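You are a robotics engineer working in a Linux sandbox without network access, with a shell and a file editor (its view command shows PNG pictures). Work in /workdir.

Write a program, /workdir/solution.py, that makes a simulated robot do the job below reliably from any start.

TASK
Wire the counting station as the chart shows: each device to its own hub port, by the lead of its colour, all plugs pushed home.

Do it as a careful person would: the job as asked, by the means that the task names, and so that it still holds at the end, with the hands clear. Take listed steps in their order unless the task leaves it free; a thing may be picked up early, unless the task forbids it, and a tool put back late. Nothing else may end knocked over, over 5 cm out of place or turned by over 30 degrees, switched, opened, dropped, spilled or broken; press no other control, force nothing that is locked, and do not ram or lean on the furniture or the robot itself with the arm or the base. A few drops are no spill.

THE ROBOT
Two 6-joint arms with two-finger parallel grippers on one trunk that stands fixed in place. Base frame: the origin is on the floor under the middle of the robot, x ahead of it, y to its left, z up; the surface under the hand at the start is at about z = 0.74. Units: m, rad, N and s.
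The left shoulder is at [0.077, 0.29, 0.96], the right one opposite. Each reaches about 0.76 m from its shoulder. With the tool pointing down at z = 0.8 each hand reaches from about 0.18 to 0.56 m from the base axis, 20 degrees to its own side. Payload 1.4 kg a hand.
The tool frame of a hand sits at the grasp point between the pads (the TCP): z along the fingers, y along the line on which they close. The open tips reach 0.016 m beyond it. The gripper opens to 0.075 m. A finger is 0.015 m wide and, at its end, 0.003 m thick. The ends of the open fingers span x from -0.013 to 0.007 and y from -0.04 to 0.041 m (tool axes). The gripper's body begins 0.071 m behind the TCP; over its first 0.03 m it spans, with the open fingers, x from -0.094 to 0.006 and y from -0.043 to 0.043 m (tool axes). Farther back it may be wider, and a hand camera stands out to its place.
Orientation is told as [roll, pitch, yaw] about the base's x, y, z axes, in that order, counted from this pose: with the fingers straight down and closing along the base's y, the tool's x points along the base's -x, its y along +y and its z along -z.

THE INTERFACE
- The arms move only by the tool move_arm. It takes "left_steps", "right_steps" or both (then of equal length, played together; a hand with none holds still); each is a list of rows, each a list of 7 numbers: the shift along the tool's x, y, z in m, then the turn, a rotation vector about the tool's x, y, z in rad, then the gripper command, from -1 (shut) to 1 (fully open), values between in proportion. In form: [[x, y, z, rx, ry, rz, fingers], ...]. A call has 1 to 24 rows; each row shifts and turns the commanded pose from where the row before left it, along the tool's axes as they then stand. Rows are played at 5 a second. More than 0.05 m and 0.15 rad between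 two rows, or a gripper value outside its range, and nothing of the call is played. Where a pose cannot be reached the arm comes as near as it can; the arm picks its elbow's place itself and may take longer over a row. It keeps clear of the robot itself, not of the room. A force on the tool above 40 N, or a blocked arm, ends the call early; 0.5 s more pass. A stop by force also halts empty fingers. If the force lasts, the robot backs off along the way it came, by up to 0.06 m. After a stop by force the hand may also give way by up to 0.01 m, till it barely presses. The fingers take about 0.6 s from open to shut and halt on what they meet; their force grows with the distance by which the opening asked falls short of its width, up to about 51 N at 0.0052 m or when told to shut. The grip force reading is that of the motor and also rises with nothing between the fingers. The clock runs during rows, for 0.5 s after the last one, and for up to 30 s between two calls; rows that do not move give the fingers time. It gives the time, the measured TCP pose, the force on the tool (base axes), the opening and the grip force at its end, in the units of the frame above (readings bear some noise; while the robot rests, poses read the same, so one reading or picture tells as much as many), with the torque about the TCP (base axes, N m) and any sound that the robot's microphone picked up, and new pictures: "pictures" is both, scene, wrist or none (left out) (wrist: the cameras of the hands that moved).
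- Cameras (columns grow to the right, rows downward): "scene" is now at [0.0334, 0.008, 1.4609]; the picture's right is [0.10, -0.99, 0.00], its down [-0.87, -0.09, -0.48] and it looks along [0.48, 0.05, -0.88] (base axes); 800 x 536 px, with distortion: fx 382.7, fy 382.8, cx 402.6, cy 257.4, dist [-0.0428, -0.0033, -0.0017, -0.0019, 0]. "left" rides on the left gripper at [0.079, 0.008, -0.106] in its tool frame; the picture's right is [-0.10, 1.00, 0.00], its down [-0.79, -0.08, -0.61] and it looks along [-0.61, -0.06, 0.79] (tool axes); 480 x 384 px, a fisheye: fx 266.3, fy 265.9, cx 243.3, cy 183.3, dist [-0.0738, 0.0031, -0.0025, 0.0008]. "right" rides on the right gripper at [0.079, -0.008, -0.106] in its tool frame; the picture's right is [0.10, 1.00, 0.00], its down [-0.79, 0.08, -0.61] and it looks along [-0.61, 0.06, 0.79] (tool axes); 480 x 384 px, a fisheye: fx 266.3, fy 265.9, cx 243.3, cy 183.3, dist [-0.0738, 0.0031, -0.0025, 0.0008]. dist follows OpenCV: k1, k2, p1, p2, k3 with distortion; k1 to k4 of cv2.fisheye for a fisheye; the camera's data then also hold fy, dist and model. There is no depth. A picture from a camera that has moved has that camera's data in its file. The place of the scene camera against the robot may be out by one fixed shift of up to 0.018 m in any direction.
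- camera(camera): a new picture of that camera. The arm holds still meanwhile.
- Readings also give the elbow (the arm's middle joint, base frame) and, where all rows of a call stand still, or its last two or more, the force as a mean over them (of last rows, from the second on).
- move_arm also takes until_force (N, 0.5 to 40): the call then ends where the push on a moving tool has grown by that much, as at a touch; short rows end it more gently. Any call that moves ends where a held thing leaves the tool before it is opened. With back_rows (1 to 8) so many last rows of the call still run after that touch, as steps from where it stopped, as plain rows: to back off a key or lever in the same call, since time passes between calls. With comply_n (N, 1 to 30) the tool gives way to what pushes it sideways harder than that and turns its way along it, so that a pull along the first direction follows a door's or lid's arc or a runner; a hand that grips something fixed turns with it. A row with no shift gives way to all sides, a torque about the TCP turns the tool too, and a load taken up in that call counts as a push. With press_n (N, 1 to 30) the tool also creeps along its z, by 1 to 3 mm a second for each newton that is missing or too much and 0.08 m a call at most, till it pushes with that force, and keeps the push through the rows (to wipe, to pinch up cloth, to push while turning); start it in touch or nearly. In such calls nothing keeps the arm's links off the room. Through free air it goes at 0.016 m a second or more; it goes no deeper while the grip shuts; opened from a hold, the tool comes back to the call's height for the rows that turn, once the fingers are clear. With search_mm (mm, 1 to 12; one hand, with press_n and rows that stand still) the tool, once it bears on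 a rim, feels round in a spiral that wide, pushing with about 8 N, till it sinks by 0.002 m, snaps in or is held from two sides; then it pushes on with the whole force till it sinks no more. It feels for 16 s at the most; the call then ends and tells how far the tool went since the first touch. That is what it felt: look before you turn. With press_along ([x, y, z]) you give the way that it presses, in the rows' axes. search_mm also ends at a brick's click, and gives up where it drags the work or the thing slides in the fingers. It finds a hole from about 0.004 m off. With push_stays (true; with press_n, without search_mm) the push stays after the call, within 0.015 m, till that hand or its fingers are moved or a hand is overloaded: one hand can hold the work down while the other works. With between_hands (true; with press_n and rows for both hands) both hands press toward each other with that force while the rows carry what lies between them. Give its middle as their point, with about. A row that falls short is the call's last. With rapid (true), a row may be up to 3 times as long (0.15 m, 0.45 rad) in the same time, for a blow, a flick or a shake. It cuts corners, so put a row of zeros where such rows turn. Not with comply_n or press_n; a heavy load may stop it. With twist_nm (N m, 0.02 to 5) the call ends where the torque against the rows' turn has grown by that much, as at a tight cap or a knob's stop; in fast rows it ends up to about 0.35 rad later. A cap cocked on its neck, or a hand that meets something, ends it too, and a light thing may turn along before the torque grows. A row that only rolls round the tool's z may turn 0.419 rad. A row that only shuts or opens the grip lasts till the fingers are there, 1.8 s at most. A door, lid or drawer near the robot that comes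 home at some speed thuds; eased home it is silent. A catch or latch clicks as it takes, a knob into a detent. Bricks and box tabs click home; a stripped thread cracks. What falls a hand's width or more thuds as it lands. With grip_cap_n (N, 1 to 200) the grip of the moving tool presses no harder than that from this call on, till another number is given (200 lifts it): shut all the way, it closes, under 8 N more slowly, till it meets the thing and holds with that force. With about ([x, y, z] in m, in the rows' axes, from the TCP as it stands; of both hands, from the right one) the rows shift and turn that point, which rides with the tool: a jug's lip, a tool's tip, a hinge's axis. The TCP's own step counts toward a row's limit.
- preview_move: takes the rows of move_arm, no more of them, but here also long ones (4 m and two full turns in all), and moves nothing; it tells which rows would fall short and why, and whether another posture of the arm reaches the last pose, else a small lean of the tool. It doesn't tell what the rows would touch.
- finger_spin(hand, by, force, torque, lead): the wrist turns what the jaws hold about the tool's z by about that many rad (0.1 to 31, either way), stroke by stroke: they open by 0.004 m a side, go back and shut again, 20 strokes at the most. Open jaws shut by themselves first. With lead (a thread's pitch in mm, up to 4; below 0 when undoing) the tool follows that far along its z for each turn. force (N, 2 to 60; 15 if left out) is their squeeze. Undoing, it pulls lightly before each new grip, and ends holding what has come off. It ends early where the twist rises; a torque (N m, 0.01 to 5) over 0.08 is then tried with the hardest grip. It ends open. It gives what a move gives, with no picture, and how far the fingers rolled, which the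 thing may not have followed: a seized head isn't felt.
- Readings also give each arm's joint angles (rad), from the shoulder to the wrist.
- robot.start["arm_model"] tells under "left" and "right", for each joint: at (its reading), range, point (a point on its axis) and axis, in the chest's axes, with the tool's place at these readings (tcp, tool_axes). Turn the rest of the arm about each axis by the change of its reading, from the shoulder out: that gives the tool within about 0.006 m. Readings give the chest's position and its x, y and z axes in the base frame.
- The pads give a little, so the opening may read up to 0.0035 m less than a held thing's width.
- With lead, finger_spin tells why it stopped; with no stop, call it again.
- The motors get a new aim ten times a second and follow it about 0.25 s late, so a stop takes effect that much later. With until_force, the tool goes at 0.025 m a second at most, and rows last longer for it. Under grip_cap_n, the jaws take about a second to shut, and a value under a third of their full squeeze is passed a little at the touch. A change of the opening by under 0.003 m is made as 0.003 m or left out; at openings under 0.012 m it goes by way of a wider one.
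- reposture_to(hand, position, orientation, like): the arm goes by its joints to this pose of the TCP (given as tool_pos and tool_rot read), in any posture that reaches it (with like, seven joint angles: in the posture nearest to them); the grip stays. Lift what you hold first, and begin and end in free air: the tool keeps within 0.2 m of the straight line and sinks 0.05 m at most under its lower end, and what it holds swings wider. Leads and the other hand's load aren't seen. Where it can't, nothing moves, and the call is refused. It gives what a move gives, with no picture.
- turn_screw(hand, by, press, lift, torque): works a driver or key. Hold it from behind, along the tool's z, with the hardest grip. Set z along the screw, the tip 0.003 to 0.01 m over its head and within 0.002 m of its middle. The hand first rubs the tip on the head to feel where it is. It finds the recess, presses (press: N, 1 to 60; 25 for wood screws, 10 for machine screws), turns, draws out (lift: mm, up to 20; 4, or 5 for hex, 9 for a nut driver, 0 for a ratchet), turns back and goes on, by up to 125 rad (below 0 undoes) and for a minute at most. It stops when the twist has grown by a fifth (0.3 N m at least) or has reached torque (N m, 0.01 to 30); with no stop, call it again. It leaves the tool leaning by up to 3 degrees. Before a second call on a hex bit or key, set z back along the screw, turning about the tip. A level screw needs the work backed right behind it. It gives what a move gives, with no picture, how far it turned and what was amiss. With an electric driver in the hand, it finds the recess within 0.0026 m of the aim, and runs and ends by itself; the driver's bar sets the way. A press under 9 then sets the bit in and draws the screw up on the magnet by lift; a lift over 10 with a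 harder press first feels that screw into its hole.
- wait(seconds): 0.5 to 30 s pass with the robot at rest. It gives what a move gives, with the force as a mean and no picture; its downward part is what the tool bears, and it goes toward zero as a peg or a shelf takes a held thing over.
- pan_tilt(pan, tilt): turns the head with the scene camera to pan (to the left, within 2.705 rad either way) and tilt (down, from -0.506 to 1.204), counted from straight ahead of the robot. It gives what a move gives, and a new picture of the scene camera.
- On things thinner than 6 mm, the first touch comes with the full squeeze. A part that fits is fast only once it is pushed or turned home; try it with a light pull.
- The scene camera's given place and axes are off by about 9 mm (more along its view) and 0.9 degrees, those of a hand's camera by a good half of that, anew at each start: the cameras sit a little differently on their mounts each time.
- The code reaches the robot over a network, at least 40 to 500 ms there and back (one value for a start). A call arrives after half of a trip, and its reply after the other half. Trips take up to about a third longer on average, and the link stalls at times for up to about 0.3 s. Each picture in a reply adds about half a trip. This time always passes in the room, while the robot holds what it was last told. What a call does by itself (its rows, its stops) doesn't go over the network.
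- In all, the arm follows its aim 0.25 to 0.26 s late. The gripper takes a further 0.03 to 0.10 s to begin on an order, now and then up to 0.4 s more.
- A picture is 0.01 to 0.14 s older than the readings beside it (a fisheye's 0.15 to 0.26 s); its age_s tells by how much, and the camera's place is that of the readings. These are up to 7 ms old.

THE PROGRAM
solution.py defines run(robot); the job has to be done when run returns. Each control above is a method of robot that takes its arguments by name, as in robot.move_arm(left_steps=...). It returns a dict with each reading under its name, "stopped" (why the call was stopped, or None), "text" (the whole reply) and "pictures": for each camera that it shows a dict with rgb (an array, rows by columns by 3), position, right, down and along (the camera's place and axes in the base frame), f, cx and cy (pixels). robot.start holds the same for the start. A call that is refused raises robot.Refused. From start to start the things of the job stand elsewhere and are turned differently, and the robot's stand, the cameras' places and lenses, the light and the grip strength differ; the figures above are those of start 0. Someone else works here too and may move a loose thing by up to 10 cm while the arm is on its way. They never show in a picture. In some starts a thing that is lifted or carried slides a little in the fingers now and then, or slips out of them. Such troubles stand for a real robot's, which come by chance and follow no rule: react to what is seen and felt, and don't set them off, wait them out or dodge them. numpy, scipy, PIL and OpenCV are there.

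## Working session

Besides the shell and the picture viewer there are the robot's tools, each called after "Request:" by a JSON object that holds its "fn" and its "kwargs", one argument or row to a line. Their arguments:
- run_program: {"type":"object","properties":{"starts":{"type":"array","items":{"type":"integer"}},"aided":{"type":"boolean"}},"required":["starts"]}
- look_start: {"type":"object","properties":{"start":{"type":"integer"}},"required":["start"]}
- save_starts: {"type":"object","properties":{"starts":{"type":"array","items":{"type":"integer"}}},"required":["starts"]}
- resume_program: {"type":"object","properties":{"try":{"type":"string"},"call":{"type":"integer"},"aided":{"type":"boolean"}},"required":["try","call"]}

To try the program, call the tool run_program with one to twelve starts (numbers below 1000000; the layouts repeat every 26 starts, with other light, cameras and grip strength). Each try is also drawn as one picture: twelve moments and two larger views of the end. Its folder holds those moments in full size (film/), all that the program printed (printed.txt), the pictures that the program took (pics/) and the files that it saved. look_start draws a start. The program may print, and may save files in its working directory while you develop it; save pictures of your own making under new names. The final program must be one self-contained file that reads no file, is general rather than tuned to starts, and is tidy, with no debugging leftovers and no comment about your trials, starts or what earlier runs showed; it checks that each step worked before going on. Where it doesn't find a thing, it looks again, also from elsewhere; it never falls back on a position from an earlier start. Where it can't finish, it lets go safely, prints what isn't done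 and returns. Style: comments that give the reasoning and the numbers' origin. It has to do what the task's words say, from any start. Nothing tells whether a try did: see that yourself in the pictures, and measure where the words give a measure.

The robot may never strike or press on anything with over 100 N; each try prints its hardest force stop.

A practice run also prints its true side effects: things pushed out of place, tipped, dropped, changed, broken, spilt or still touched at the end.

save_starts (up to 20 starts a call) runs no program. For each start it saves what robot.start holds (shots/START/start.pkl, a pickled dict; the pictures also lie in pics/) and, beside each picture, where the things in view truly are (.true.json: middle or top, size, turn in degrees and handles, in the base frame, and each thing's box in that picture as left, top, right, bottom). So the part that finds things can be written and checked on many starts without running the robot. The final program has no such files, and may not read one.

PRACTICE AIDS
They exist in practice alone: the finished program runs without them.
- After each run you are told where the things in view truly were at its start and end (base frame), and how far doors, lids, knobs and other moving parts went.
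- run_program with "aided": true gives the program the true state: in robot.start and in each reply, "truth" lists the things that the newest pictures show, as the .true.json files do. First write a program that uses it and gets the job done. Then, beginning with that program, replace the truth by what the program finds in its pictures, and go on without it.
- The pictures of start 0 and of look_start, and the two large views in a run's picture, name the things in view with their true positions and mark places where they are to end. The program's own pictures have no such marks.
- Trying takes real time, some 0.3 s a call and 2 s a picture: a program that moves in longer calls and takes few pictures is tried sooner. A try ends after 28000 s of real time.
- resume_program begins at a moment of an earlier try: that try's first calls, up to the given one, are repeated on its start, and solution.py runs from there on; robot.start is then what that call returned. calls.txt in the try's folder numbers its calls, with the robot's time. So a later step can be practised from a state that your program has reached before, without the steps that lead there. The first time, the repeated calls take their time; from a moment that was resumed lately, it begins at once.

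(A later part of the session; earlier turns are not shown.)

```bash
cd /workdir; sed -n 261,480p dev/p5_job.py; cat dev/harness.py
```

```text
            raise Trouble("the looks at the plug do not agree")
        self.hold = hold = Hold(grasp, plug)
        hold.take()
        hold.check()
        if spot is None and not hold.flush:
            if abs(arm.width + PAD_GIVE - SHAPES[PORTS[sum(lead.ports) - port][2]].width) < 0.0008:
                lead.wrong.append(plug)     # it is the lead's other plug
            raise Trouble(f"the fingers hold {1000 * arm.width:.1f} mm, which is not the plug's width")
        lead.wrong.clear()
        if abs(plug.roll) > ON_EDGE:
            lead.tipping *= -1
        return spot

    def way_to(self, goal):
        """The height for carrying one plug, and whether by the lane. Low is best: lifted, it twists its lead over."""
        low, high = sorted((goal[1, 3], self.hold.arm.pose[1, 3]))
        crossing = any(low - 0.02 < PORTS[port][1] < high + 0.02 for port in self.plugged)
        return (TRAIL_Z, True) if crossing else (PORT_Z + 0.014, False)

    def lay_at(self, spot):
        self.hold.carry(shift(0, 0, 0.015) @ spot, *self.way_to(spot))
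        self.hold.lay()
        self.hold = None

    def watch(self, arm, port):
        """Bring this hand to where its camera sees the port from the side, over the cables and clear of the other hand."""
        arm.opening = 0.02
        for gap, pitch, yaw in product((0.135, 0.16), (-0.75, -0.5), (1.2, 1.0, 0.8)):
            axes = hand_axes(0, pitch, -yaw * arm.sign)
            end = np.array([-0.025 - gap / np.tan(yaw), PORTS[port][1] + gap * arm.sign, 0.08])
            goal = pose(axes, end - axes @ FINGER_END)
            if arm.reaches(goal) and arm.clearance(goal, arm.opening, self.boxes()) > 0.01:
                try:
                    arm.travel(goal, 0.11, rest=1)
                    return arm
                except Trouble:     # the robot keeps its arms further apart than that
                    continue
        raise Trouble("the other hand cannot watch the port")

    def plug_in(self, port):
        """Push the held plug home, and see that it stays when the hand is off."""
        witness = self.watch(self.other(self.hold.arm), port)
        self.plugged.pop(port, None)
        self.hold.insert(port, witness, self.boxes())
        self.plugged[port], self.hold = self.hold.plug, None
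        self.home.add(port)
        witness.park()
        self.inspect(port)

    def connect(self, lead, port):
        """One step towards having this plug home: turn it the right way, plug it in, or push it the last bit."""
        if port in self.plugged:
            plug = self.plugged[port]
            grasp = self.direct_grasp(plug, port)
            if not grasp:
                raise Trouble("no grasp reaches the plug in its port")
            self.engage(grasp.arm).opening = grasp.opening(plug)
            grasp.arm.look(grasp.arm.travel(shift(0, 0, 0.05) @ grasp.tool(plug), picture=True))
            self.hold = Hold(grasp, plug)
            self.hold.take_in_port()
            return self.plug_in(port)
        plug, = self.find(lead, port)
        pair = Pair(lead.loose) if len(lead.loose) == 2 else None
        if pair and pair.tidy and pair.gap < NARROW:
            return self.separate(pair)
        spot = self.fetch(lead, port, plug)
        if spot is not None:
            return self.lay_at(spot)
        goal = self.hold.tool(shift(-0.018 - self.hold.plug.shape.tip, 0, 0) @ port_frame(port))
        self.hold.carry(goal, *self.way_to(goal))
        self.plug_in(port)

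    def bay(self, lead):
        """The y at which a lead is laid out: its first plug then goes straight in, and leaves room at the second."""
        return PORTS[lead.device][1] + 0.034 if lead.long else PORTS[lead.hub][1] - 0.034

    def crowding(self, lead, frame):
        """How much of other leads lies where this one would, with its plugs at that frame."""
        x, y, _ = apply(inverse(frame), np.concatenate(
            [np.pad(other.cells, ((0, 0), (0, 1))) for other in self.leads if other is not lead])).T
        return np.count_nonzero((np.abs(y) < 0.048) & (x < 0.03) & (x > (-0.07 if lead.long else -0.15)))

    def berth(self, lead, pair, yaw):
        """The frame to lay a pair at: its bay if that is free, else a free place outside the other short lead's."""
        def frame(y):
            return pose(euler(0, 0, yaw), [-0.05 - 0.045 * abs(np.sin(yaw)), y, 0.005]) @ shift(BODY / 2, 0, 0)

        bays = [self.bay(other) for other in self.leads if other is not lead and not other.long]
        places = [y for y in self.bay(lead) + np.arange(-0.4, 0.401, 0.01)
                  if abs(y) < 0.4 and all(abs(y - bay) > 0.1 for bay in bays) and (y * lead.side > 0 or not lead.long)]
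        return frame(min(places, key=lambda y: abs(y - self.bay(lead)) + 0.02 * self.crowding(lead, frame(y))))

    def hover(self, grasp, pair):
        """Bring the hand over a pair, and look at it from there."""
        arm = self.engage(grasp.arm)
        arm.opening = grasp.opening(pair)
        pair = pair.found_again(arm.look(arm.travel(shift(0, 0, 0.05) @ grasp.tool(pair), picture=True)))
        if pair.match < 0.55 or not pair.tidy or not grasp.fits(pair, self.boxes(), 0.001):
            raise Trouble("the lead is not where it was seen")
        self.hold = Hold(grasp, pair)
        return pair

    def separate(self, pair):
        grasps = self.grasps(pair)
        if not grasps:
            raise Trouble("no grasp reaches the lead")
        pair = self.hover(grasps[0], pair)
        self.hold.part(pair)
        self.hold = None

    def lay_out(self, lead):
        """Carry a whole lead by both plugs to its bay, facing the devices as nearly as a hand can turn it."""
        pair, boxes = Pair(self.find(lead, *lead.ports)), self.boxes()
        if not pair.tidy:
            lead.staged = True
            return
        grasps = self.grasps(pair, self.bay(lead))
        # A long lead lies aslant, with its loop to the outside: the table is not deep enough for it.
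        berths = [self.berth(lead, pair, yaw) for yaw in -lead.side * np.arange(0.5 * lead.long, 1.9, 0.1)]
        # From beside a device it may have to be drawn into the open first.
        for berth in berths + [shift(-0.05, 0, 0) @ pair.frame] * int(pair.middle[0] > -0.06):
            grasp = next((grasp for grasp in grasps if grasp.fits(pair, boxes, carried_to=berth)), None)
            if grasp:
                break
        else:
            raise Trouble("no grasp reaches the lead")
        twist = pose_twist(inverse(berth) @ pair.frame)
        if np.linalg.norm(twist[:2]) < 0.025 and abs(twist[5]) < 0.45:
            lead.staged = True
            return
        goal = grasp.carried(pair, berth)
        self.hover(grasp, pair)
        self.hold.take()
        # The loop hangs clear of the table on the way, and is then drawn out behind the plugs.
        height, run_in = (0.2, 0.07) if lead.long and abs(twist[5]) > 1.2 else (0.1, 0.04)
        self.hold.carry(shift(0, 0, 0.012) @ goal, height, run_in=run_in * berth[:3, 0])
        self.hold.lay()
        self.hold = None

    def let_go(self):
        """After trouble: set down what a hand holds, well back from the devices."""
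        hold, self.hold = self.hold, None
        if not hold:
            return
        arm = hold.arm
        if arm.opening == 0 and arm.width > 0.004 and apply(arm.pose, FINGER_END)[2] > 0.012:
            arm.nudge(min(0, -0.09 - arm.pose[0, 3]), 0, 0, 0.05)
            hold.lay()
        else:
            hold.let_go()

    def clear_hands(self):
        self.let_go()
        for arm in self.arms:
            arm.park()

    def attempt(self, step, *arguments):
        """Whether a step went through. A picture that shows too little can also make a fit fail."""
        try:
            step(*arguments)
            return True
        except (Trouble, self.robot.Refused, ValueError, cv2.error) as trouble:
            print("Setback:", trouble)
            return False

    def afresh(self, step, *arguments):
        """Attempt a step with empty hands, on a new head picture."""
        return self.attempt(self.survey) and self.attempt(step, *arguments)

    def stage(self, lead):
        """A wrist turns too little for a long lead to get there in one carry."""
        lead.staged = any(port in self.plugged for port in lead.ports)
        for _ in range(4):
            if not lead.staged:
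                self.afresh(self.lay_out, lead)

    def wire(self, lead):
        """The plug that lies before its port goes in first; the other's long way then leaves no end loose."""
        for port in lead.ports[::-1] if lead.long else lead.ports:
            for _ in range(7):
                if port not in self.home:
                    self.afresh(self.connect, lead, port)

    def work(self):
        if not any(self.attempt(self.prepare) for _ in range(2)):
            return
        self.attempt(self.survey)
        # The short leads lie on each other's side, so the first may have to wait beside its bay for the second.
        first, second = sorted((lead for lead in self.leads if not lead.long),
                               key=lambda lead: self.crowding(lead, shift(-0.036, self.bay(lead), 0)))
        for _ in range(ROUNDS):
            for lead in (first, second, first):
                self.stage(lead)
            for lead in sorted(self.leads, key=lambda lead: lead.long):
                if lead.long:
                    self.stage(lead)
                self.wire(lead)
            self.attempt(self.inspect_all)
            if len(self.home) == len(PORTS):
                break

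    def report(self):
        colours = self.station.colours if self.station else ["unseen"] * len(PORTS)
        missing = [f"the {colour} lead at the {name}" for port, ((name, _, _), colour) in enumerate(zip(PORTS, colours))
                   if port not in self.home]
        print("Not plugged home: " + ", ".join(missing) + "." if missing else "All eight plugs are home.")


def run(robot):
    job = Job(robot)
    try:
        job.work()
    finally:
        any(job.attempt(job.clear_hands) for _ in range(2))
        job.report()
import resource,sys,pickle,time,traceback,os
sys.path.insert(0,'/workdir/dev')
import sol
from sol import *
np.set_printoptions(linewidth=200,suppress=True)
sys.stdout=open('log.txt','w',buffering=1) if '/runs/' in os.getcwd() else sys.stdout
REC=[];G=dict(verb=1,calls=0,t=0,job=None,img=0,truth=None)
def show(P): return '%s %s'%((P[:3,3]*1000).round(1),np.degrees(hand_angles(P)).round(1))
def showp(P): return '%s %s'%((P[:3,3]*1000).round(1),np.degrees(Rotation.from_matrix(P[:3,:3]).as_euler('xyz')).round(1))
def desc(p): return 'None' if p is None else '%s %s%s(%4.0f,%4.0f,%4.0f) s%.0f f%.2f m%.2f'%(p.colour,p.kind,'^%.0f'%np.degrees(p.roll) if abs(p.roll)>0.07 else '',*(p.middle[:2]*1000),np.degrees(heading(p.frame)),p.score,p.fill,p.match)
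def say(*a): print('%4d %5.0f'%(G['calls'],G['t']),*a,flush=True)
class Spy:
    def __init__(s,r): s.r=r;s.start=r.start;s.Refused=r.Refused
    def __getattr__(s,k):
        f=getattr(s.r,k)
        def g(**kw):
            if G['calls']>G.get('limit',640): raise SystemExit
            r=f(**kw);G['calls']+=1;G['t']=r.get('t',G['t'])
            if r.get('stopped') or r.get('heard') or 'out of reach' in r['text']: say('   !',k,r.get('stopped'),r.get('heard'),[l for l in r['text'].split('\n') if 'reach' in l or ': ' not in l])
            if 'truth' in r and r['truth']: G['truth']=r['truth']
            return r
        return g
def wrapm(cls,name,after=None,before=None):
    f=getattr(cls,name)
    def g(self,*a,**k):
        if before: before(self,*a,**k)
        r=f(self,*a,**k)
        if after: after(self,r,*a,**k)
        return r
    setattr(cls,name,g)
def overlay(view,plugs,name,centre=None,Z=4,W=130,H=110,pts=None):
    u=view.project(plugs[0].middle if centre is None else centre)
    x0,y0=int(u[0]-W/2),int(u[1]-H/2)
    im=cv2.getRectSubPix(view.lens['rgb'],(W,H),(float(np.clip(x0+(W-1)/2,0,479)),float(np.clip(y0+(H-1)/2,0,383))))
    im=cv2.resize(im[:,:,::-1],None,fx=Z,fy=Z,interpolation=cv2.INTER_CUBIC)
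    f=lambda px:((px-[x0,y0]+0.5)*Z-0.5)
    for p in plugs:
        for q in f(p.outline(view)[1]): cv2.circle(im,tuple(np.round(q).astype(int)),1,(255,255,255),-1)
        m=view.project(apply(p.frame,p.shape.metal));cv2.polylines(im,[np.round(f(m[hull(m)])).astype(np.int32)],True,(255,0,255),1)
    if pts is not None:
        for q in f(view.project(pts)): cv2.circle(im,tuple(np.round(q).astype(int)),2,(0,255,255),-1)
    im=np.ascontiguousarray(im[::-1,::-1]) if view.lens['model']=='fisheye' else im
    cv2.putText(im,'%d c%d %s'%(G['img'],G['calls'],name),(5,18),0,0.6,(0,255,255),2)
    cv2.imwrite('ov_%03d_%03d.jpg'%(G['calls'],G['img']),im);G['img']+=1
def topview(view,name):
    y,x=np.meshgrid(np.arange(0.58,-0.6,-0.0015),np.arange(0.14,-0.27,-0.0015))
    u=view.project(np.stack([x,y,0*x+0.004],-1)).astype(np.float32)
    im=cv2.remap(view.lens['rgb'],u[...,0],u[...,1],cv2.INTER_CUBIC)[:,:,::-1].copy()
    cv2.putText(im,name,(5,18),0,0.6,(0,255,255),2)
    return im
def a_look(arm,v,*a,**k):
    G['view']=v
    REC.append(dict(kind='look',call=G['calls'],side=arm.side,lens={k:x for k,x in v.lens.items() if k!='rgb'},pose=v.pose.copy(),tool=arm.pose,mount=arm.mount,marks=v.marks,joints=arm.joints,read=arm.read,command=arm.command))
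wrapm(Arm,'look',a_look)
def a_play(arm,r,*a,**k):
    G['F']=arm.base[:3,:3]@r[arm.side+'_force']
    if G['verb']>1: say('     ',arm.side[0],show(arm.pose),'lag',((arm.read[:3,3]-arm.command[:3,3])*1000).round(1),'F',G['F'].round(1),'w',arm.width)
wrapm(Arm,'play',a_play)
def checkpoint(job):
    r=job.robot;job.robot=None
    for a in job.arms: a.robot=None
    pickle.dump((job,G['calls']),open('cp_%03d.pkl'%G['calls'],'wb'))
    job.robot=r
    for a in job.arms: a.robot=r
def slim(v):
    v.rgb=v.value=v.tints=v.masks=None
def a_survey(job,r):
    say('SURVEY home',sorted(job.home))
    cv2.imwrite('top_%03d.jpg'%G['calls'],topview(job.view,'call %d'%G['calls']))
    keep=job.view;import copy;job.view=copy.copy(keep);slim(job.view)
    for a in job.arms: slim(a.eye)
    checkpoint(job);job.view=keep
wrapm(Job,'survey',a_survey)
wrapm(Job,'loose_plugs',lambda j,r,l,v,*a:(say('  sees',v.lens['model'][:4],*map(desc,r.values())),[overlay(v,[p for p in r.values() if p],'hover',Z=2,W=260,H=220) for _ in [0] if v.lens['model']=='fisheye' and any(r.values())]))
wrapm(Pair,'found_again',lambda p,r,v,*a:say('  pair',desc(r),'w %.1f gap %.1f'%(r.shape.width*1000,r.gap*1000),r.tidy))
wrapm(Hold,'part',None,lambda h,p:(say('  part',*map(desc,p.plugs),'gap %.1f'%(p.gap*1000)),overlay(G['view'],p.plugs,'part')))
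wrapm(Plug,'found_again',lambda p,r,v,*a:(say('  hover',desc(r),'tilt %.0f'%np.degrees(tilt(r.frame)),'off',((r.middle-p.middle)*1000).round(1),'marks',v.marks),overlay(v,[r],'hover')))
wrapm(Hold,'carry',None,lambda h,g,*a,**k:say('  carry',h.arm.side,h.plug.kind,show(g),a))
wrapm(Job,'detour',lambda j,r,*a,**k:say('  detour',r[0].arm.side,'pitch',r[0].pitch,'rev',r[0].reverse,'->',show(r[1])))
_att=Job.attempt
def att(self,step,*a):
    def inner(*a):
        try: step(*a)
        except Trouble: raise
        except Exception:
            traceback.print_exc(file=sys.stdout);raise
    return _att(self,inner,*a)
Job.attempt=att
def whole(robot):
    init=Job.__init__
    def grab(self,r): init(self,r);G['job']=self
    Job.__init__=grab
    try: sol.run(Spy(robot))
    finally: finish()
wrapm(Hold,'take',lambda h,r:(say('  took',h.arm.side,'pitch',h.grasp.pitch,desc(h.plug),'w %.1f'%(h.arm.width*1000),'held',showp(h.held),'end in plug',(apply(inverse(h.held),FINGER_END)*1000).round(1)),overlay(G['view'],getattr(h.plug,'plugs',[h.plug]),'take')))
def a_measure(h,r,*a):
    v=G['view'];e=apply(inverse(port_frame(h.port))@h.plug.frame,[h.plug.shape.tip,0,0])
    say('    tip',h.plug.kind,(e*1000).round(1),'rpy',np.degrees(Rotation.from_matrix(h.plug.frame[:3,:3]).as_euler('xyz')).round(1),'m%.2f'%h.plug.match,'end',(apply(inverse(h.held),FINGER_END)*1000).round(1)[::2],'p%.1f'%np.degrees(Rotation.from_matrix(h.held[:3,:3]).as_euler('xyz'))[1],'F',G['F'].round(0),'marks',v.marks)
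    REC[-1].update(plug=(h.plug.colour,h.plug.kind,h.plug.frame.copy()),holder=h.arm.pose,port=h.port,width=h.arm.width)
    overlay(v,[h.plug],'tip',pts=apply(port_frame(h.port),[[0,0,0]]),Z=6,W=86,H=73)
wrapm(Hold,'measure',a_measure)
def a_insp(j,p,v,hid,port):
    say('  inspect',port,'none' if p is None else 'x %.1f m%.2f'%(p.frame[0,3]*1000,p.match),'marks',v.marks)
    overlay(v,[p or Plug(j.station.colours[port],PORTS[port][2],port_frame(port))],'inspect',Z=6,W=86,H=73)
wrapm(Job,'seated',a_insp)
wrapm(Hold,'joints',None,lambda h,*a,**k:k.get('force',0)>8 and say('    push',h.plug.kind,k['force']))
def a_prep(job,r):
    for a in job.arms: say('cal',a.side,len(a.sightings),a.fingertip_pixels() is not None,np.degrees(a.errors[:6]).round(1))
    say('station',showp(job.station.frame))
wrapm(Job,'prepare',a_prep)
def start(robot,cp=None):
    spy=Spy(robot)
    if cp:
        job,G['calls']=pickle.load(open(cp,'rb'));job.robot=spy;job.__dict__.setdefault('home',set(job.plugged))
        for a in job.arms: a.robot=spy;a.__dict__.setdefault('squeeze',14)
    else:
        job=Job(spy);job.prepare()
    G['job']=job
    return job
def finish():
    pickle.dump(REC,open('rec.pkl','wb'))
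    say('END home',sorted(G['job'].home) if G['job'] else None,'cpu %.0f'%time.process_time(),'MB',resource.getrusage(0).ru_maxrss//1000)
```

```bash
cd /workdir; ls runs | tail -12; cat tmp/t6.py; cat tmp/ov.py; cat tmp/tops.py; grep -n "" runs/035_start35/log.txt | sed -n 1,400p | cut -c1-190 | grep -v "inspect\|sees" | sed -n 60,260p
```

```text
030_start0
031_start0
032_start0
033_start0
034_start26
034_start29
034_start31
034_start32
035_start34
035_start35
035_start38
035_start57
import sys;sys.path.insert(0,'/workdir/tmp')
from haul import *
run,cp,a,b,side=sys.argv[1],*map(int,sys.argv[2:5]),sys.argv[5]
job=load(run,cp);arm=job.arms[side=='right']
R=pickle.load(open('/workdir/runs/%s/rec.pkl'%run,'rb'))
for i,r in enumerate(R):
    if a<=r['call']<=b and r['side']==side and 'plug' in R[i+1]:
        w=R[i+1];col,kind,F=w['plug'];P=port_frame(w['port'])
        held=inverse(w['holder'])@F;tp=apply(held,[SHAPES[kind].tip,0,0])
        f=lambda T:(apply(inverse(P)@T,tp)*1000).round(1)
        true,_,_,_,told=arm.true_chain(r['joints'],0)
        model=true@inverse(told)@r['read']
        cmd=true@inverse(told)@r['command']
        # joints of command
        q=r['joints'].copy()
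        for _ in range(20):
            T,ax,pt=arm.chain(q);m=pose_twist(inverse(T)@told@inverse(r['read'])@r['command']);q=q+np.linalg.solve(twists_at(T,ax,pt),m)
        print(r['call'],'true',f(r['tool']),'model',f(model),'local',(f(r['tool'])-f(model)).round(1),'cmd',f(cmd),'lagq',((r['joints']-q)*1000).round(0),'q',(r['joints']*1000).round(0))
"""ov.py RUN call,call-call,... [cols] : overlays of those calls -> b.png"""
import sys,glob,cv2,numpy as np,os
d=glob.glob('/workdir/runs/%s*'%sys.argv[1])[0]
rs=[tuple(map(int,(x.split('-')*2)[:2])) for x in sys.argv[2].split(',')]
n=int(sys.argv[3]) if len(sys.argv)>3 else 4
F=[f for f in sorted(glob.glob(d+'/ov_*_*.jpg')) if any(a<=int(os.path.basename(f).split('_')[1])<=b for a,b in rs)]
w=1560//n;h=w*11//13
T=[cv2.resize(cv2.imread(f),(w,h),interpolation=cv2.INTER_AREA) for f in F]
while len(T)%n: T.append(T[0]*0)
cv2.imwrite('/workdir/tmp/b.png',np.vstack([np.hstack(T[i:i+n]) for i in range(0,len(T),n)]))
import sys,glob,cv2,numpy as np
d=sys.argv[1];a=int(sys.argv[2]) if len(sys.argv)>2 else 0;b=int(sys.argv[3]) if len(sys.argv)>3 else a+15
F=sorted(glob.glob('/workdir/runs/%s/top_*.jpg'%d),key=lambda f:int(f.split('_')[-1][:-4]))
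T=[];last=None
for f in F:
    im=cv2.imread(f);g=cv2.GaussianBlur(im[25:],(0,0),1.5).astype(int)
    if last is None or (np.abs(g-last).max(2)>35).sum()>25: T.append(cv2.resize(im[:,:740],None,fx=0.66,fy=0.66,interpolation=cv2.INTER_AREA))
    last=g
print(len(T),'distinct');T=T[a:b]
while len(T)%3: T.append(T[0]*0)
cv2.imwrite('/workdir/tmp/%s.png'%(sys.argv[4] if len(sys.argv)>4 else 'a'),np.vstack([np.hstack(T[i:i+3]) for i in range(0,len(T),3)]))
68: 132   262     tip square [ 8.8 -0.4 -0.4] rpy [ 0.4 -0.9 -0.3] m0.92 end [-20.2  -5.2] p-41.4 F [-2.  0. -1.] marks 192
69: 132   262     push square 25
70: 135   270     tip square [11.3 -0.5  0.2] rpy [ 0.7 -0.8 -0.3] m0.85 end [-20.2  -5.2] p-40.9 F [-3. -1.  0.] marks 183
71: 135   270     push square 30
72: 136   275    ! move_arm stopped in row 19 (right hand): the arm was blocked; the commanded pose is now the measured one snap []
74: 145   289 SURVEY home [5, 6]
76: 146   296   hover blue flat( -37,  33,  -2) s0 f0.00 m0.95 tilt 1 off [-2.4  0.   0.5] marks 307
77: 151   304   took left pitch -0.7 blue flat( -37,  33,  -2) s0 f0.00 m0.94 w 15.5 held [-12.4   0.   24.9] [180.  -40.2 180. ] end in plug [-19.1   0.   -4.4]
78: 151   304   carry left flat [-52.6  66.   45. ] [  0.  -40.2   0. ] (0.048, False)
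79: 156   310     tip flat [-17.   -1.6  -1.7] rpy [-0.1  2.  -0.4] m0.89 end [-21.4  -4.4] p-41.9 F [-2. -0.  1.] marks 181
80: 158   312     tip flat [-4.7 -0.7  0.2] rpy [-0.5 -0.1  0.2] m0.77 end [-21.8  -4.1] p-41.8 F [-1.  1.  0.] marks 172
81: 160   316     tip flat [ 2.3  0.4 -0.3] rpy [ 0.3 -0.4 -0.1] m0.66 end [-21.7  -4. ] p-41.4 F [-6.  1.  0.] marks 169
82: 160   316     push flat 12
83: 162   320     tip flat [ 3.9  0.6 -0.1] rpy [ 0.  -0.6  0.3] m0.70 end [-21.7  -4. ] p-41.0 F [-2. -1. -0.] marks 172
84: 162   320     push flat 19
85: 163   325    ! move_arm None snap []
87: 172   340 SURVEY home [2, 5, 6]
89: 173   345   hover blue jack( -35,  -2, -11) s0 f0.00 m0.97 tilt 1 off [-0.8  0.1  0.4] marks 302
90: 177   352   took left pitch -0.7 blue jack( -35,  -2, -11) s0 f0.00 m0.91 w 8.9 held [-9.9  0.  25.5] [180.  -41.9 180. ] end in plug [-17.5   0.   -2.9]
91: 177   352   carry left jack [-56.4 180.6  46.4] [  0.  -41.9   0. ] (0.085, True)
92: 182   362     tip jack [-12.6   0.2   3.8] rpy [-0.  -2.7 -0.1] m0.80 end [-22.5  -3. ] p-39.4 F [-0. -0. -0.] marks 203
93: 184   364     tip jack [-3.7 -1.8  0.2] rpy [-0.6  0.7  0.2] m0.84 end [-22.3  -3. ] p-40.3 F [-0.  1.  0.] marks 198
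94: 186   368     tip jack [ 3.4  0.4 -0.7] rpy [-0.3  0.9  0. ] m0.77 end [-21.2  -2.9] p-41.3 F [-4.  0. -2.] marks 192
95: 186   368     push jack 12
96: 188   372     tip jack [ 7.9  0.3 -0.6] rpy [-0.4 -0.2  0.3] m0.66 end [-21.5  -2.9] p-41.3 F [-3. -0.  1.] marks 189
97: 188   372     push jack 19
98: 190   377     tip jack [ 9.7  0.4 -0.7] rpy [-0.5  0.2  0.2] m0.72 end [-21.9  -2.9] p-41.6 F [-3.  0. -1.] marks 192
99: 190   377     push jack 25
100: 191   383    ! move_arm None snap []
102: 201   400 SURVEY home [1, 2, 5, 6]
104: 202   405   hover yellow flat( -47,-372,-159) s0 f0.00 m0.98 tilt -1 off [-0.2 -0.8 -0.2] marks 206
105: 202   405   hover yellow slim( -63,-327,-159) s0 f0.00 m0.97 tilt -2 off [ 0.9  1.  -0.3] marks 206
106: 202   405   pair yellow pair( -55,-351,-159) s0 f0.00 m0.97 w 62.9 gap 33.2 True
107: 206   416   took right pitch -0.3 yellow pair( -55,-351,-160) s0 f0.00 m0.97 w 29.2 held [18.5  0.   7. ] [179.7  17.4   0. ] end in plug [-15.5   0.   -4.6]
108: 206   416   carry right pair [ -93.1 -255.5   29.8] [   0.   -17.2 -105.5] (0.2,)
109: 212   431   part yellow flat(-100,-256,  75) s0 f0.00 m0.65 yellow slim( -83,-258,  80) s0 f0.00 m0.79 gap 1.9
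110: 222   445 SURVEY home [1, 2, 5, 6]
112: 223   452   hover yellow flat(-112,-241,  81) s0 f0.00 m0.97 tilt -1 off [-1.3  0.2  0.7] marks 96
113: 223   452   hover yellow slim( -74,-250,  90) s0 f0.00 m0.98 tilt -0 off [-0.8  0.9  0.5] marks 96
114: 223   452   pair yellow pair( -94,-245,  86) s0 f0.00 m0.97 w 53.0 gap 23.1 True
115: 227   463   took right pitch -0.3 yellow pair( -94,-247,  86) s0 f0.00 m0.95 w 29.2 held [-11.1   0.   16.5] [180.  -17.1 180. ] end in plug [-15.6   0.   -4.2]
116: 227   463   carry right pair [ -73.3 -257.3   29.8] [  0.  -17.2  28.6] (0.1,)
117: 232   473   part yellow flat( -75,-251,  32) s0 f0.00 m0.83 yellow slim( -65,-266,  42) s0 f0.00 m0.90 gap 3.2
118: 242   486 SURVEY home [1, 2, 5, 6]
120: 243   486 SURVEY home [1, 2, 5, 6]
122: 244   494   hover yellow slim( -44,-263,  49) s0 f0.00 m0.94 tilt 1 off [-1.6 -0.9  0.8] marks 162
123: 249   502   took right pitch -0.7 yellow slim( -44,-264,  49) s0 f0.00 m0.96 w 11.8 held [-9.8  0.  23.4] [180.  -40.6 180. ] end in plug [-16.1   0.   -4. ]
124: 249   502   carry right slim [ -47.7 -290.4   45.4] [  0.  -40.6   0. ] (0.048, False)
125: 254   511     tip slim [-16.8  -1.2  -1.1] rpy [-0.2  0.5 -0. ] m0.87 end [-18.3  -3.1] p-40.9 F [-2.  3. -1.] marks 128
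126: 256   513     tip slim [-4.  -0.4  0.7] rpy [-0.3  0.3  0.2] m0.87 end [-18.9  -3.3] p-41.4 F [-0.  1. -0.] marks 117
127: 258   518     tip slim [ 2.8 -0.2 -0.3] rpy [-0.2 -0.5 -0. ] m0.82 end [-20.   -3.3] p-40.8 F [-7. -0.  1.] marks 109
128: 258   518     push slim 12
129: 260   522     tip slim [ 4.  -0.4 -0.6] rpy [-0.2 -0.1 -0.2] m0.79 end [-20.3  -3.1] p-41.2 F [-2. -0. -1.] marks 107
130: 260   522     push slim 19
131: 261   528    ! move_arm None snap []
133: 270   543 SURVEY home [1, 2, 5, 6, 7]
135: 271   547   hover yellow flat( -63,-233,  39) s0 f0.00 m0.78 tilt 2 off [-2.1 -1.3  1.3] marks 214
136: 276   555   took right pitch -0.7 yellow flat( -62,-233,  39) s0 f0.00 m0.71 w 15.5 held [-11.9   0.   24.1] [180.  -39.8 180. ] end in plug [-18.2   0.   -4.6]
137: 276   555   carry right flat [-51.6 -22.   44.9] [  0.  -39.8   0. ] (0.085, True)
138: 281   564     tip flat [-15.8   0.3   1.7] rpy [-0.2 -1.5  0.3] m0.87 end [-20.3  -3.9] p-38.5 F [-0. -0. -0.] marks 173
139: 283   566     tip flat [-4.6  1.9  0.3] rpy [0.2 0.8 0.1] m0.74 end [-20.7  -3.7] p-39.6 F [-1. -0.  1.] marks 141
140: 285   571     tip flat [ 1.4 -2.3 -2.2] rpy [-0.2  0.7 -0.1] m0.88 end [-21.4  -3.7] p-39.8 F [-5.  0. -1.] marks 139
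141: 285   571     push flat 12
142: 287   574     tip flat [ 2.  -2.3 -2. ] rpy [-0.2  0.1 -0.2] m0.90 end [-22.2  -3.6] p-39.5 F [-3.  1.  0.] marks 137
143: 289   578     tip flat [ 4.  -1.  -0.2] rpy [-0.2  0.5 -0.2] m0.87 end [-22.1  -3.5] p-40.5 F [-4. -1. -1.] marks 130
144: 289   578     push flat 12
145: 291   582     tip flat [ 6.  -0.6 -0. ] rpy [-0.1 -0.  -0.3] m0.89 end [-22.   -3.9] p-40.4 F [-2. -0. -2.] marks 127
146: 291   582     push flat 19
147: 292   587    ! move_arm None snap []
149: 301   601 SURVEY home [1, 2, 4, 5, 6, 7]
151: 302   606   hover green flat( -52, 450, 176) s0 f0.00 m0.92 tilt -1 off [-0.2 -0.1 -0.3] marks 95
152: 302   606   hover green barrel( -49, 497, 175) s0 f0.00 m0.94 tilt 3 off [-2.7 -0.6  1.2] marks 95
153: 302   606   pair green pair( -50, 472, 175) s0 f0.00 m0.92 w 61.7 gap 34.2 True
154: 306   617   took left pitch 0 green pair( -51, 472, 176) s0 f0.00 m0.92 w 27.4 held [18.9  0.  11.1] [-179.9    0.2    0. ] end in plug [-13.9  -0.   -4.9]
155: 306   617   carry left pair [-90.  354.6  29. ] [  0.    0.  122.7] (0.2,)
156: 312   632   part green flat( -82, 356, -57) s0 f0.00 m0.00 green barrel( -96, 347, -57) s0 f0.00 m0.00 gap 2.0
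157: 322   647 SURVEY home [1, 2, 4, 5, 6, 7]
159: 323   647 SURVEY home [1, 2, 4, 5, 6, 7]
161: 324   656   hover green barrel(-104, 335, -57) s0 f0.00 m0.92 tilt -2 off [-0.5  0.4 -0. ] marks 98
162: 329   663   took left pitch -0.7 green barrel(-103, 334, -58) s0 f0.00 m0.86 w 9.6 held [-12.5   0.   26.3] [180.  -42.2 180. ] end in plug [-19.9   0.   -4.2]
163: 329   663   carry left barrel [-53.9 317.2  45. ] [  0.  -42.2   0. ] (0.048, False)
164: 334   672     tip barrel [-18.8   1.   -4.4] rpy [ 0.  10.3 -0.1] m0.75 end [-21.5  -6. ] p-52.2 F [1. 0. 0.] marks 97
165: 336   676     tip barrel [-3.6 -1.2  1.4] rpy [-0.2 -1.2 -0.3] m0.54 end [-21.5  -5.7] p-51.1 F [-0.  0.  0.] marks 91
166: 338   681     tip barrel [ 2.2  0.4 -2.2] rpy [0. 0. 0.] m0.38 end [-21.5  -5.7] p-51.1 F [-4. -1. -2.] marks 86
167: 338   681     push barrel 12
168: 340   684     tip barrel [ 2.4  0.5 -2.2] rpy [-0.3  0.1 -0. ] m0.39 end [-21.5  -5.7] p-51.1 F [-2.  0. -2.] marks 87
169: 342   689     tip barrel [ 1.1  0.2 -2. ] rpy [ 0.2  0.5 -0.5] m0.40 end [-21.5  -5.7] p-51.1 F [-3.  0. -2.] marks 86
170: 342   689     push barrel 12
171: 344   693     tip barrel [ 0.5  0.3 -2.2] rpy [-0.2  0.6 -0.1] m0.39 end [-21.5  -5.7] p-51.1 F [-1. -0. -3.] marks 88
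172: 346   698     tip barrel [ 0.8 -0.4  0.1] rpy [ 0.   0.4 -0.3] m0.41 end [-21.5  -5.7] p-51.1 F [-6.  2. -2.] marks 86
173: 346   698     push barrel 12
174: 348   702     tip barrel [ 1.2 -0.2 -0.4] rpy [-0.2  0.4 -0.1] m0.30 end [-21.5  -5.7] p-51.1 F [-1. -1. -0.] marks 87
175: 350   707     tip barrel [ 1.3 -0.2 -0.5] rpy [ 0.3  0.4 -0.1] m0.37 end [-21.5  -5.7] p-51.1 F [-5.  0. -2.] marks 86
176: 350   707     push barrel 12
177: 352   710     tip barrel [ 1.2  0.3 -2.2] rpy [ 0.3  0.6 -0.1] m0.42 end [-21.5  -5.7] p-51.1 F [-0. -1. -2.] marks 87
178: 354   716     tip barrel [-0.1  0.   3. ] rpy [ 0.2 -1.5 -0.2] m0.59 end [-21.   -5.1] p-49.3 F [-9. -0.  2.] marks 90
179: 356   721     tip barrel [ 1.1 -0.3 -0.6] rpy [ 0.3  0.2 -0.3] m0.39 end [-21.   -5.1] p-49.3 F [-4.  0. -2.] marks 87
180: 356   721     push barrel 12
181: 358   725     tip barrel [ 2.8  0.3 -1.9] rpy [0.  0.5 0.2] m0.32 end [-21.   -5.1] p-49.3 F [ 1. -0. -3.] marks 84
182: 358   725     push barrel 19
183: 360   730     tip barrel [ 3.   0.3 -1.7] rpy [0.2 0.4 0. ] m0.31 end [-21.   -5.1] p-49.3 F [ 1.  0. -4.] marks 84
184: 360   730     push barrel 25
185: 363   738     tip barrel [-0.6  0.2  2.7] rpy [ 0.1 -0.5  0.1] m0.53 end [-20.7  -4.9] p-48.7 F [-4.  1.  0.] marks 90
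186: 365   743     tip barrel [ 1.1  0.2 -1.6] rpy [ 0.6  0.7 -0.2] m0.26 end [-20.7  -4.9] p-48.7 F [-4.  1. -1.] marks 86
187: 365   743     push barrel 12
188: 367   746     tip barrel [ 2.9  0.4 -1.6] rpy [0.1 0.3 0.2] m0.30 end [-20.7  -4.9] p-48.7 F [ 1. -0. -4.] marks 83
189: 367   746     push barrel 19
190: 369   752     tip barrel [ 3.1  0.5 -1.5] rpy [0.1 0.4 0.1] m0.27 end [-20.7  -4.9] p-48.7 F [-0. -1. -4.] marks 86
191: 369   752     push barrel 25
192: 372   759     tip barrel [ 0.   0.4 -1.3] rpy [0.  0.5 0.2] m0.33 end [-20.7  -4.9] p-48.7 F [-2.  1. -2.] marks 88
193: 374   764     tip barrel [-0.2 -2.4  0.6] rpy [ 0.   0.4 -0.5] m0.30 end [-20.7  -4.9] p-48.7 F [-7.  1.  2.] marks 88
194: 376   770     tip barrel [-0.   1.   0.7] rpy [ 0.2 -0.1  0. ] m0.61 end [-20.8  -4.6] p-48.0 F [-6.  1. -1.] marks 88
195: 378   775     tip barrel [ 1.2  0.2 -1.1] rpy [ 0.3  0.5 -0.3] m0.34 end [-20.8  -4.6] p-48.0 F [-5.  0. -3.] marks 86
196: 378   775     push barrel 12
197: 380   779     tip barrel [ 0.1  0.3 -1.1] rpy [-0.   0.6  0.1] m0.24 end [-20.8  -4.6] p-48.0 F [-0.  1. -2.] marks 87
198: 382   784     tip barrel [-0.5 -1.3  1.2] rpy [ 0.4  0.  -0.3] m0.59 end [-20.8  -4.5] p-47.5 F [-7.  1. -1.] marks 87
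199: 382   784     push barrel 12
200: 384   788     tip barrel [-0.2 -0.2  0.8] rpy [ 0.2 -0.2  0. ] m0.52 end [-20.8  -4.5] p-47.5 F [-0.  0. -2.] marks 88
201: 386   792     tip barrel [ 0.1  0.4 -0.9] rpy [0.3 0.4 0. ] m0.36 end [-20.8  -4.5] p-47.5 F [-4. -0. -2.] marks 86
202: 388   798     tip barrel [ 0.1 -0.5  1.5] rpy [ 0.4 -0.4 -0.2] m0.66 end [-21.   -4.3] p-46.9 F [-7. -0. -2.] marks 89
203: 390   803     tip barrel [-0.3  0.1 -0.7] rpy [ 0.5  0.8 -0.2] m0.49 end [-20.9  -4.3] p-47.1 F [-4.  0. -3.] marks 89
204: 392   808     tip barrel [-0.4 -2.9  1.1] rpy [ 0.2 -0.  -0.3] m0.49 end [-20.9  -4.3] p-47.1 F [-9.  1.  2.] marks 88
205: 392   808     push barrel 12
206: 394   812     tip barrel [-0.8 -2.8  1.3] rpy [-0.2  0.1 -0.4] m0.60 end [-20.8  -4.3] p-47.1 F [-2.  1. -0.] marks 87
207: 396   817     tip barrel [ 1.   0.1 -0.6] rpy [ 0.6  0.2 -0.1] m0.45 end [-20.8  -4.3] p-47.1 F [-4.  1. -1.] marks 86
208:Setback: the tip does not find the port
209: 400   823    ! move_arm stopped in row 1 (left hand): the force on the tool passed its limit at 51 N (the readings are from after the stop); the commanded pose is now the measured one N
210: 407   834 SURVEY home [1, 2, 4, 5, 6, 7]
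212: 408   839   hover green barrel( -33, 314,  -6) s0 f0.00 m0.95 tilt -2 off [-1.9  0.7  0. ] marks 174
213: 412   846   took left pitch -0.7 green barrel( -34, 315,  -6) s0 f0.00 m0.92 w 9.6 held [-8.8  0.  24.8] [180.  -44.9 180. ] end in plug [-15.9   0.   -3.5]
214: 412   846   carry left barrel [-50.7 317.2  45.4] [  0.  -44.9   0. ] (0.048, False)
215: 417   854     tip barrel [-14.    0.5   2.2] rpy [ 0.  -0.7  0.1] m0.73 end [-19.6  -3.9] p-44.4 F [1. 0. 1.] marks 99
216: 419   857     tip barrel [-4.5 -2.1  0.9] rpy [-0.1  0.2 -0.2] m0.53 end [-19.4  -3.9] p-44.8 F [-0.  0. -0.] marks 92
217: 421   862     tip barrel [ 1.2  0.3 -0.7] rpy [-0.2  0.4 -0.1] m0.47 end [-19.4  -3.9] p-45.0 F [-8.  0.  3.] marks 87
218: 421   862     push barrel 12
219: 423   865     tip barrel [ 2.9  0.2 -0.7] rpy [-0.   0.  -0.1] m0.35 end [-19.4  -3.9] p-45.0 F [ 0. -1. -2.] marks 85
220: 423   865     push barrel 19
221: 425   871     tip barrel [ 5.4  0.3 -0.9] rpy [-0.6  0.2 -0.2] m0.53 end [-19.5  -3.8] p-45.4 F [ 0. -2. -3.] marks 85
222: 425   871     push barrel 25
223: 426   877    ! move_arm None snap []
225: 436   894 SURVEY home [0, 1, 2, 4, 5, 6, 7]
227: 437   898   hover green flat( -29, 368, -17) s0 f0.00 m0.93 tilt -1 off [-1.2  1.2 -0.3] marks 176
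228: 442   906   took left pitch -0.7 green flat( -29, 367, -18) s0 f0.00 m0.71 w 15.9 held [-11.1   0.   25.4] [180.  -41.1 180. ] end in plug [-18.3   0.   -3.4]
229: 442   906   carry left flat [-52.   22.   45.9] [  0.  -41.1   0. ] (0.085, True)
230: 447   916     tip flat [-17.4   0.8   1.9] rpy [-0.1  1.9  0.1] m0.82 end [-17.4  -4.5] p-42.6 F [0. 1. 0.] marks 135
231: 449   919     tip flat [-4.9 -1.9 -0.1] rpy [-0.1  0.1 -0.4] m0.79 end [-17.7  -4.1] p-42.7 F [-1.  0. -0.] marks 121
232: 451   923     tip flat [2.3 0.5 1. ] rpy [ 0.  -1.  -0.1] m0.67 end [-18.   -4.2] p-41.5 F [-6.  1.  0.] marks 117
233: 451   923     push flat 12
234: 453   926     tip flat [4.8 0.3 0.7] rpy [-0.2 -0.5  0.2] m0.70 end [-18.2  -4.1] p-41.9 F [-1. -1. -2.] marks 117
235: 453   926     push flat 19
236: 454   931    ! move_arm None snap []
246:All eight plugs are home.
247: 468   961 END home [0, 1, 2, 3, 4, 5, 6, 7] cpu 69 MB 197
```

```bash
cd /workdir; python3 tmp/ov.py 035_start35 329-342,417-425 4
```

```text
(no output)
```

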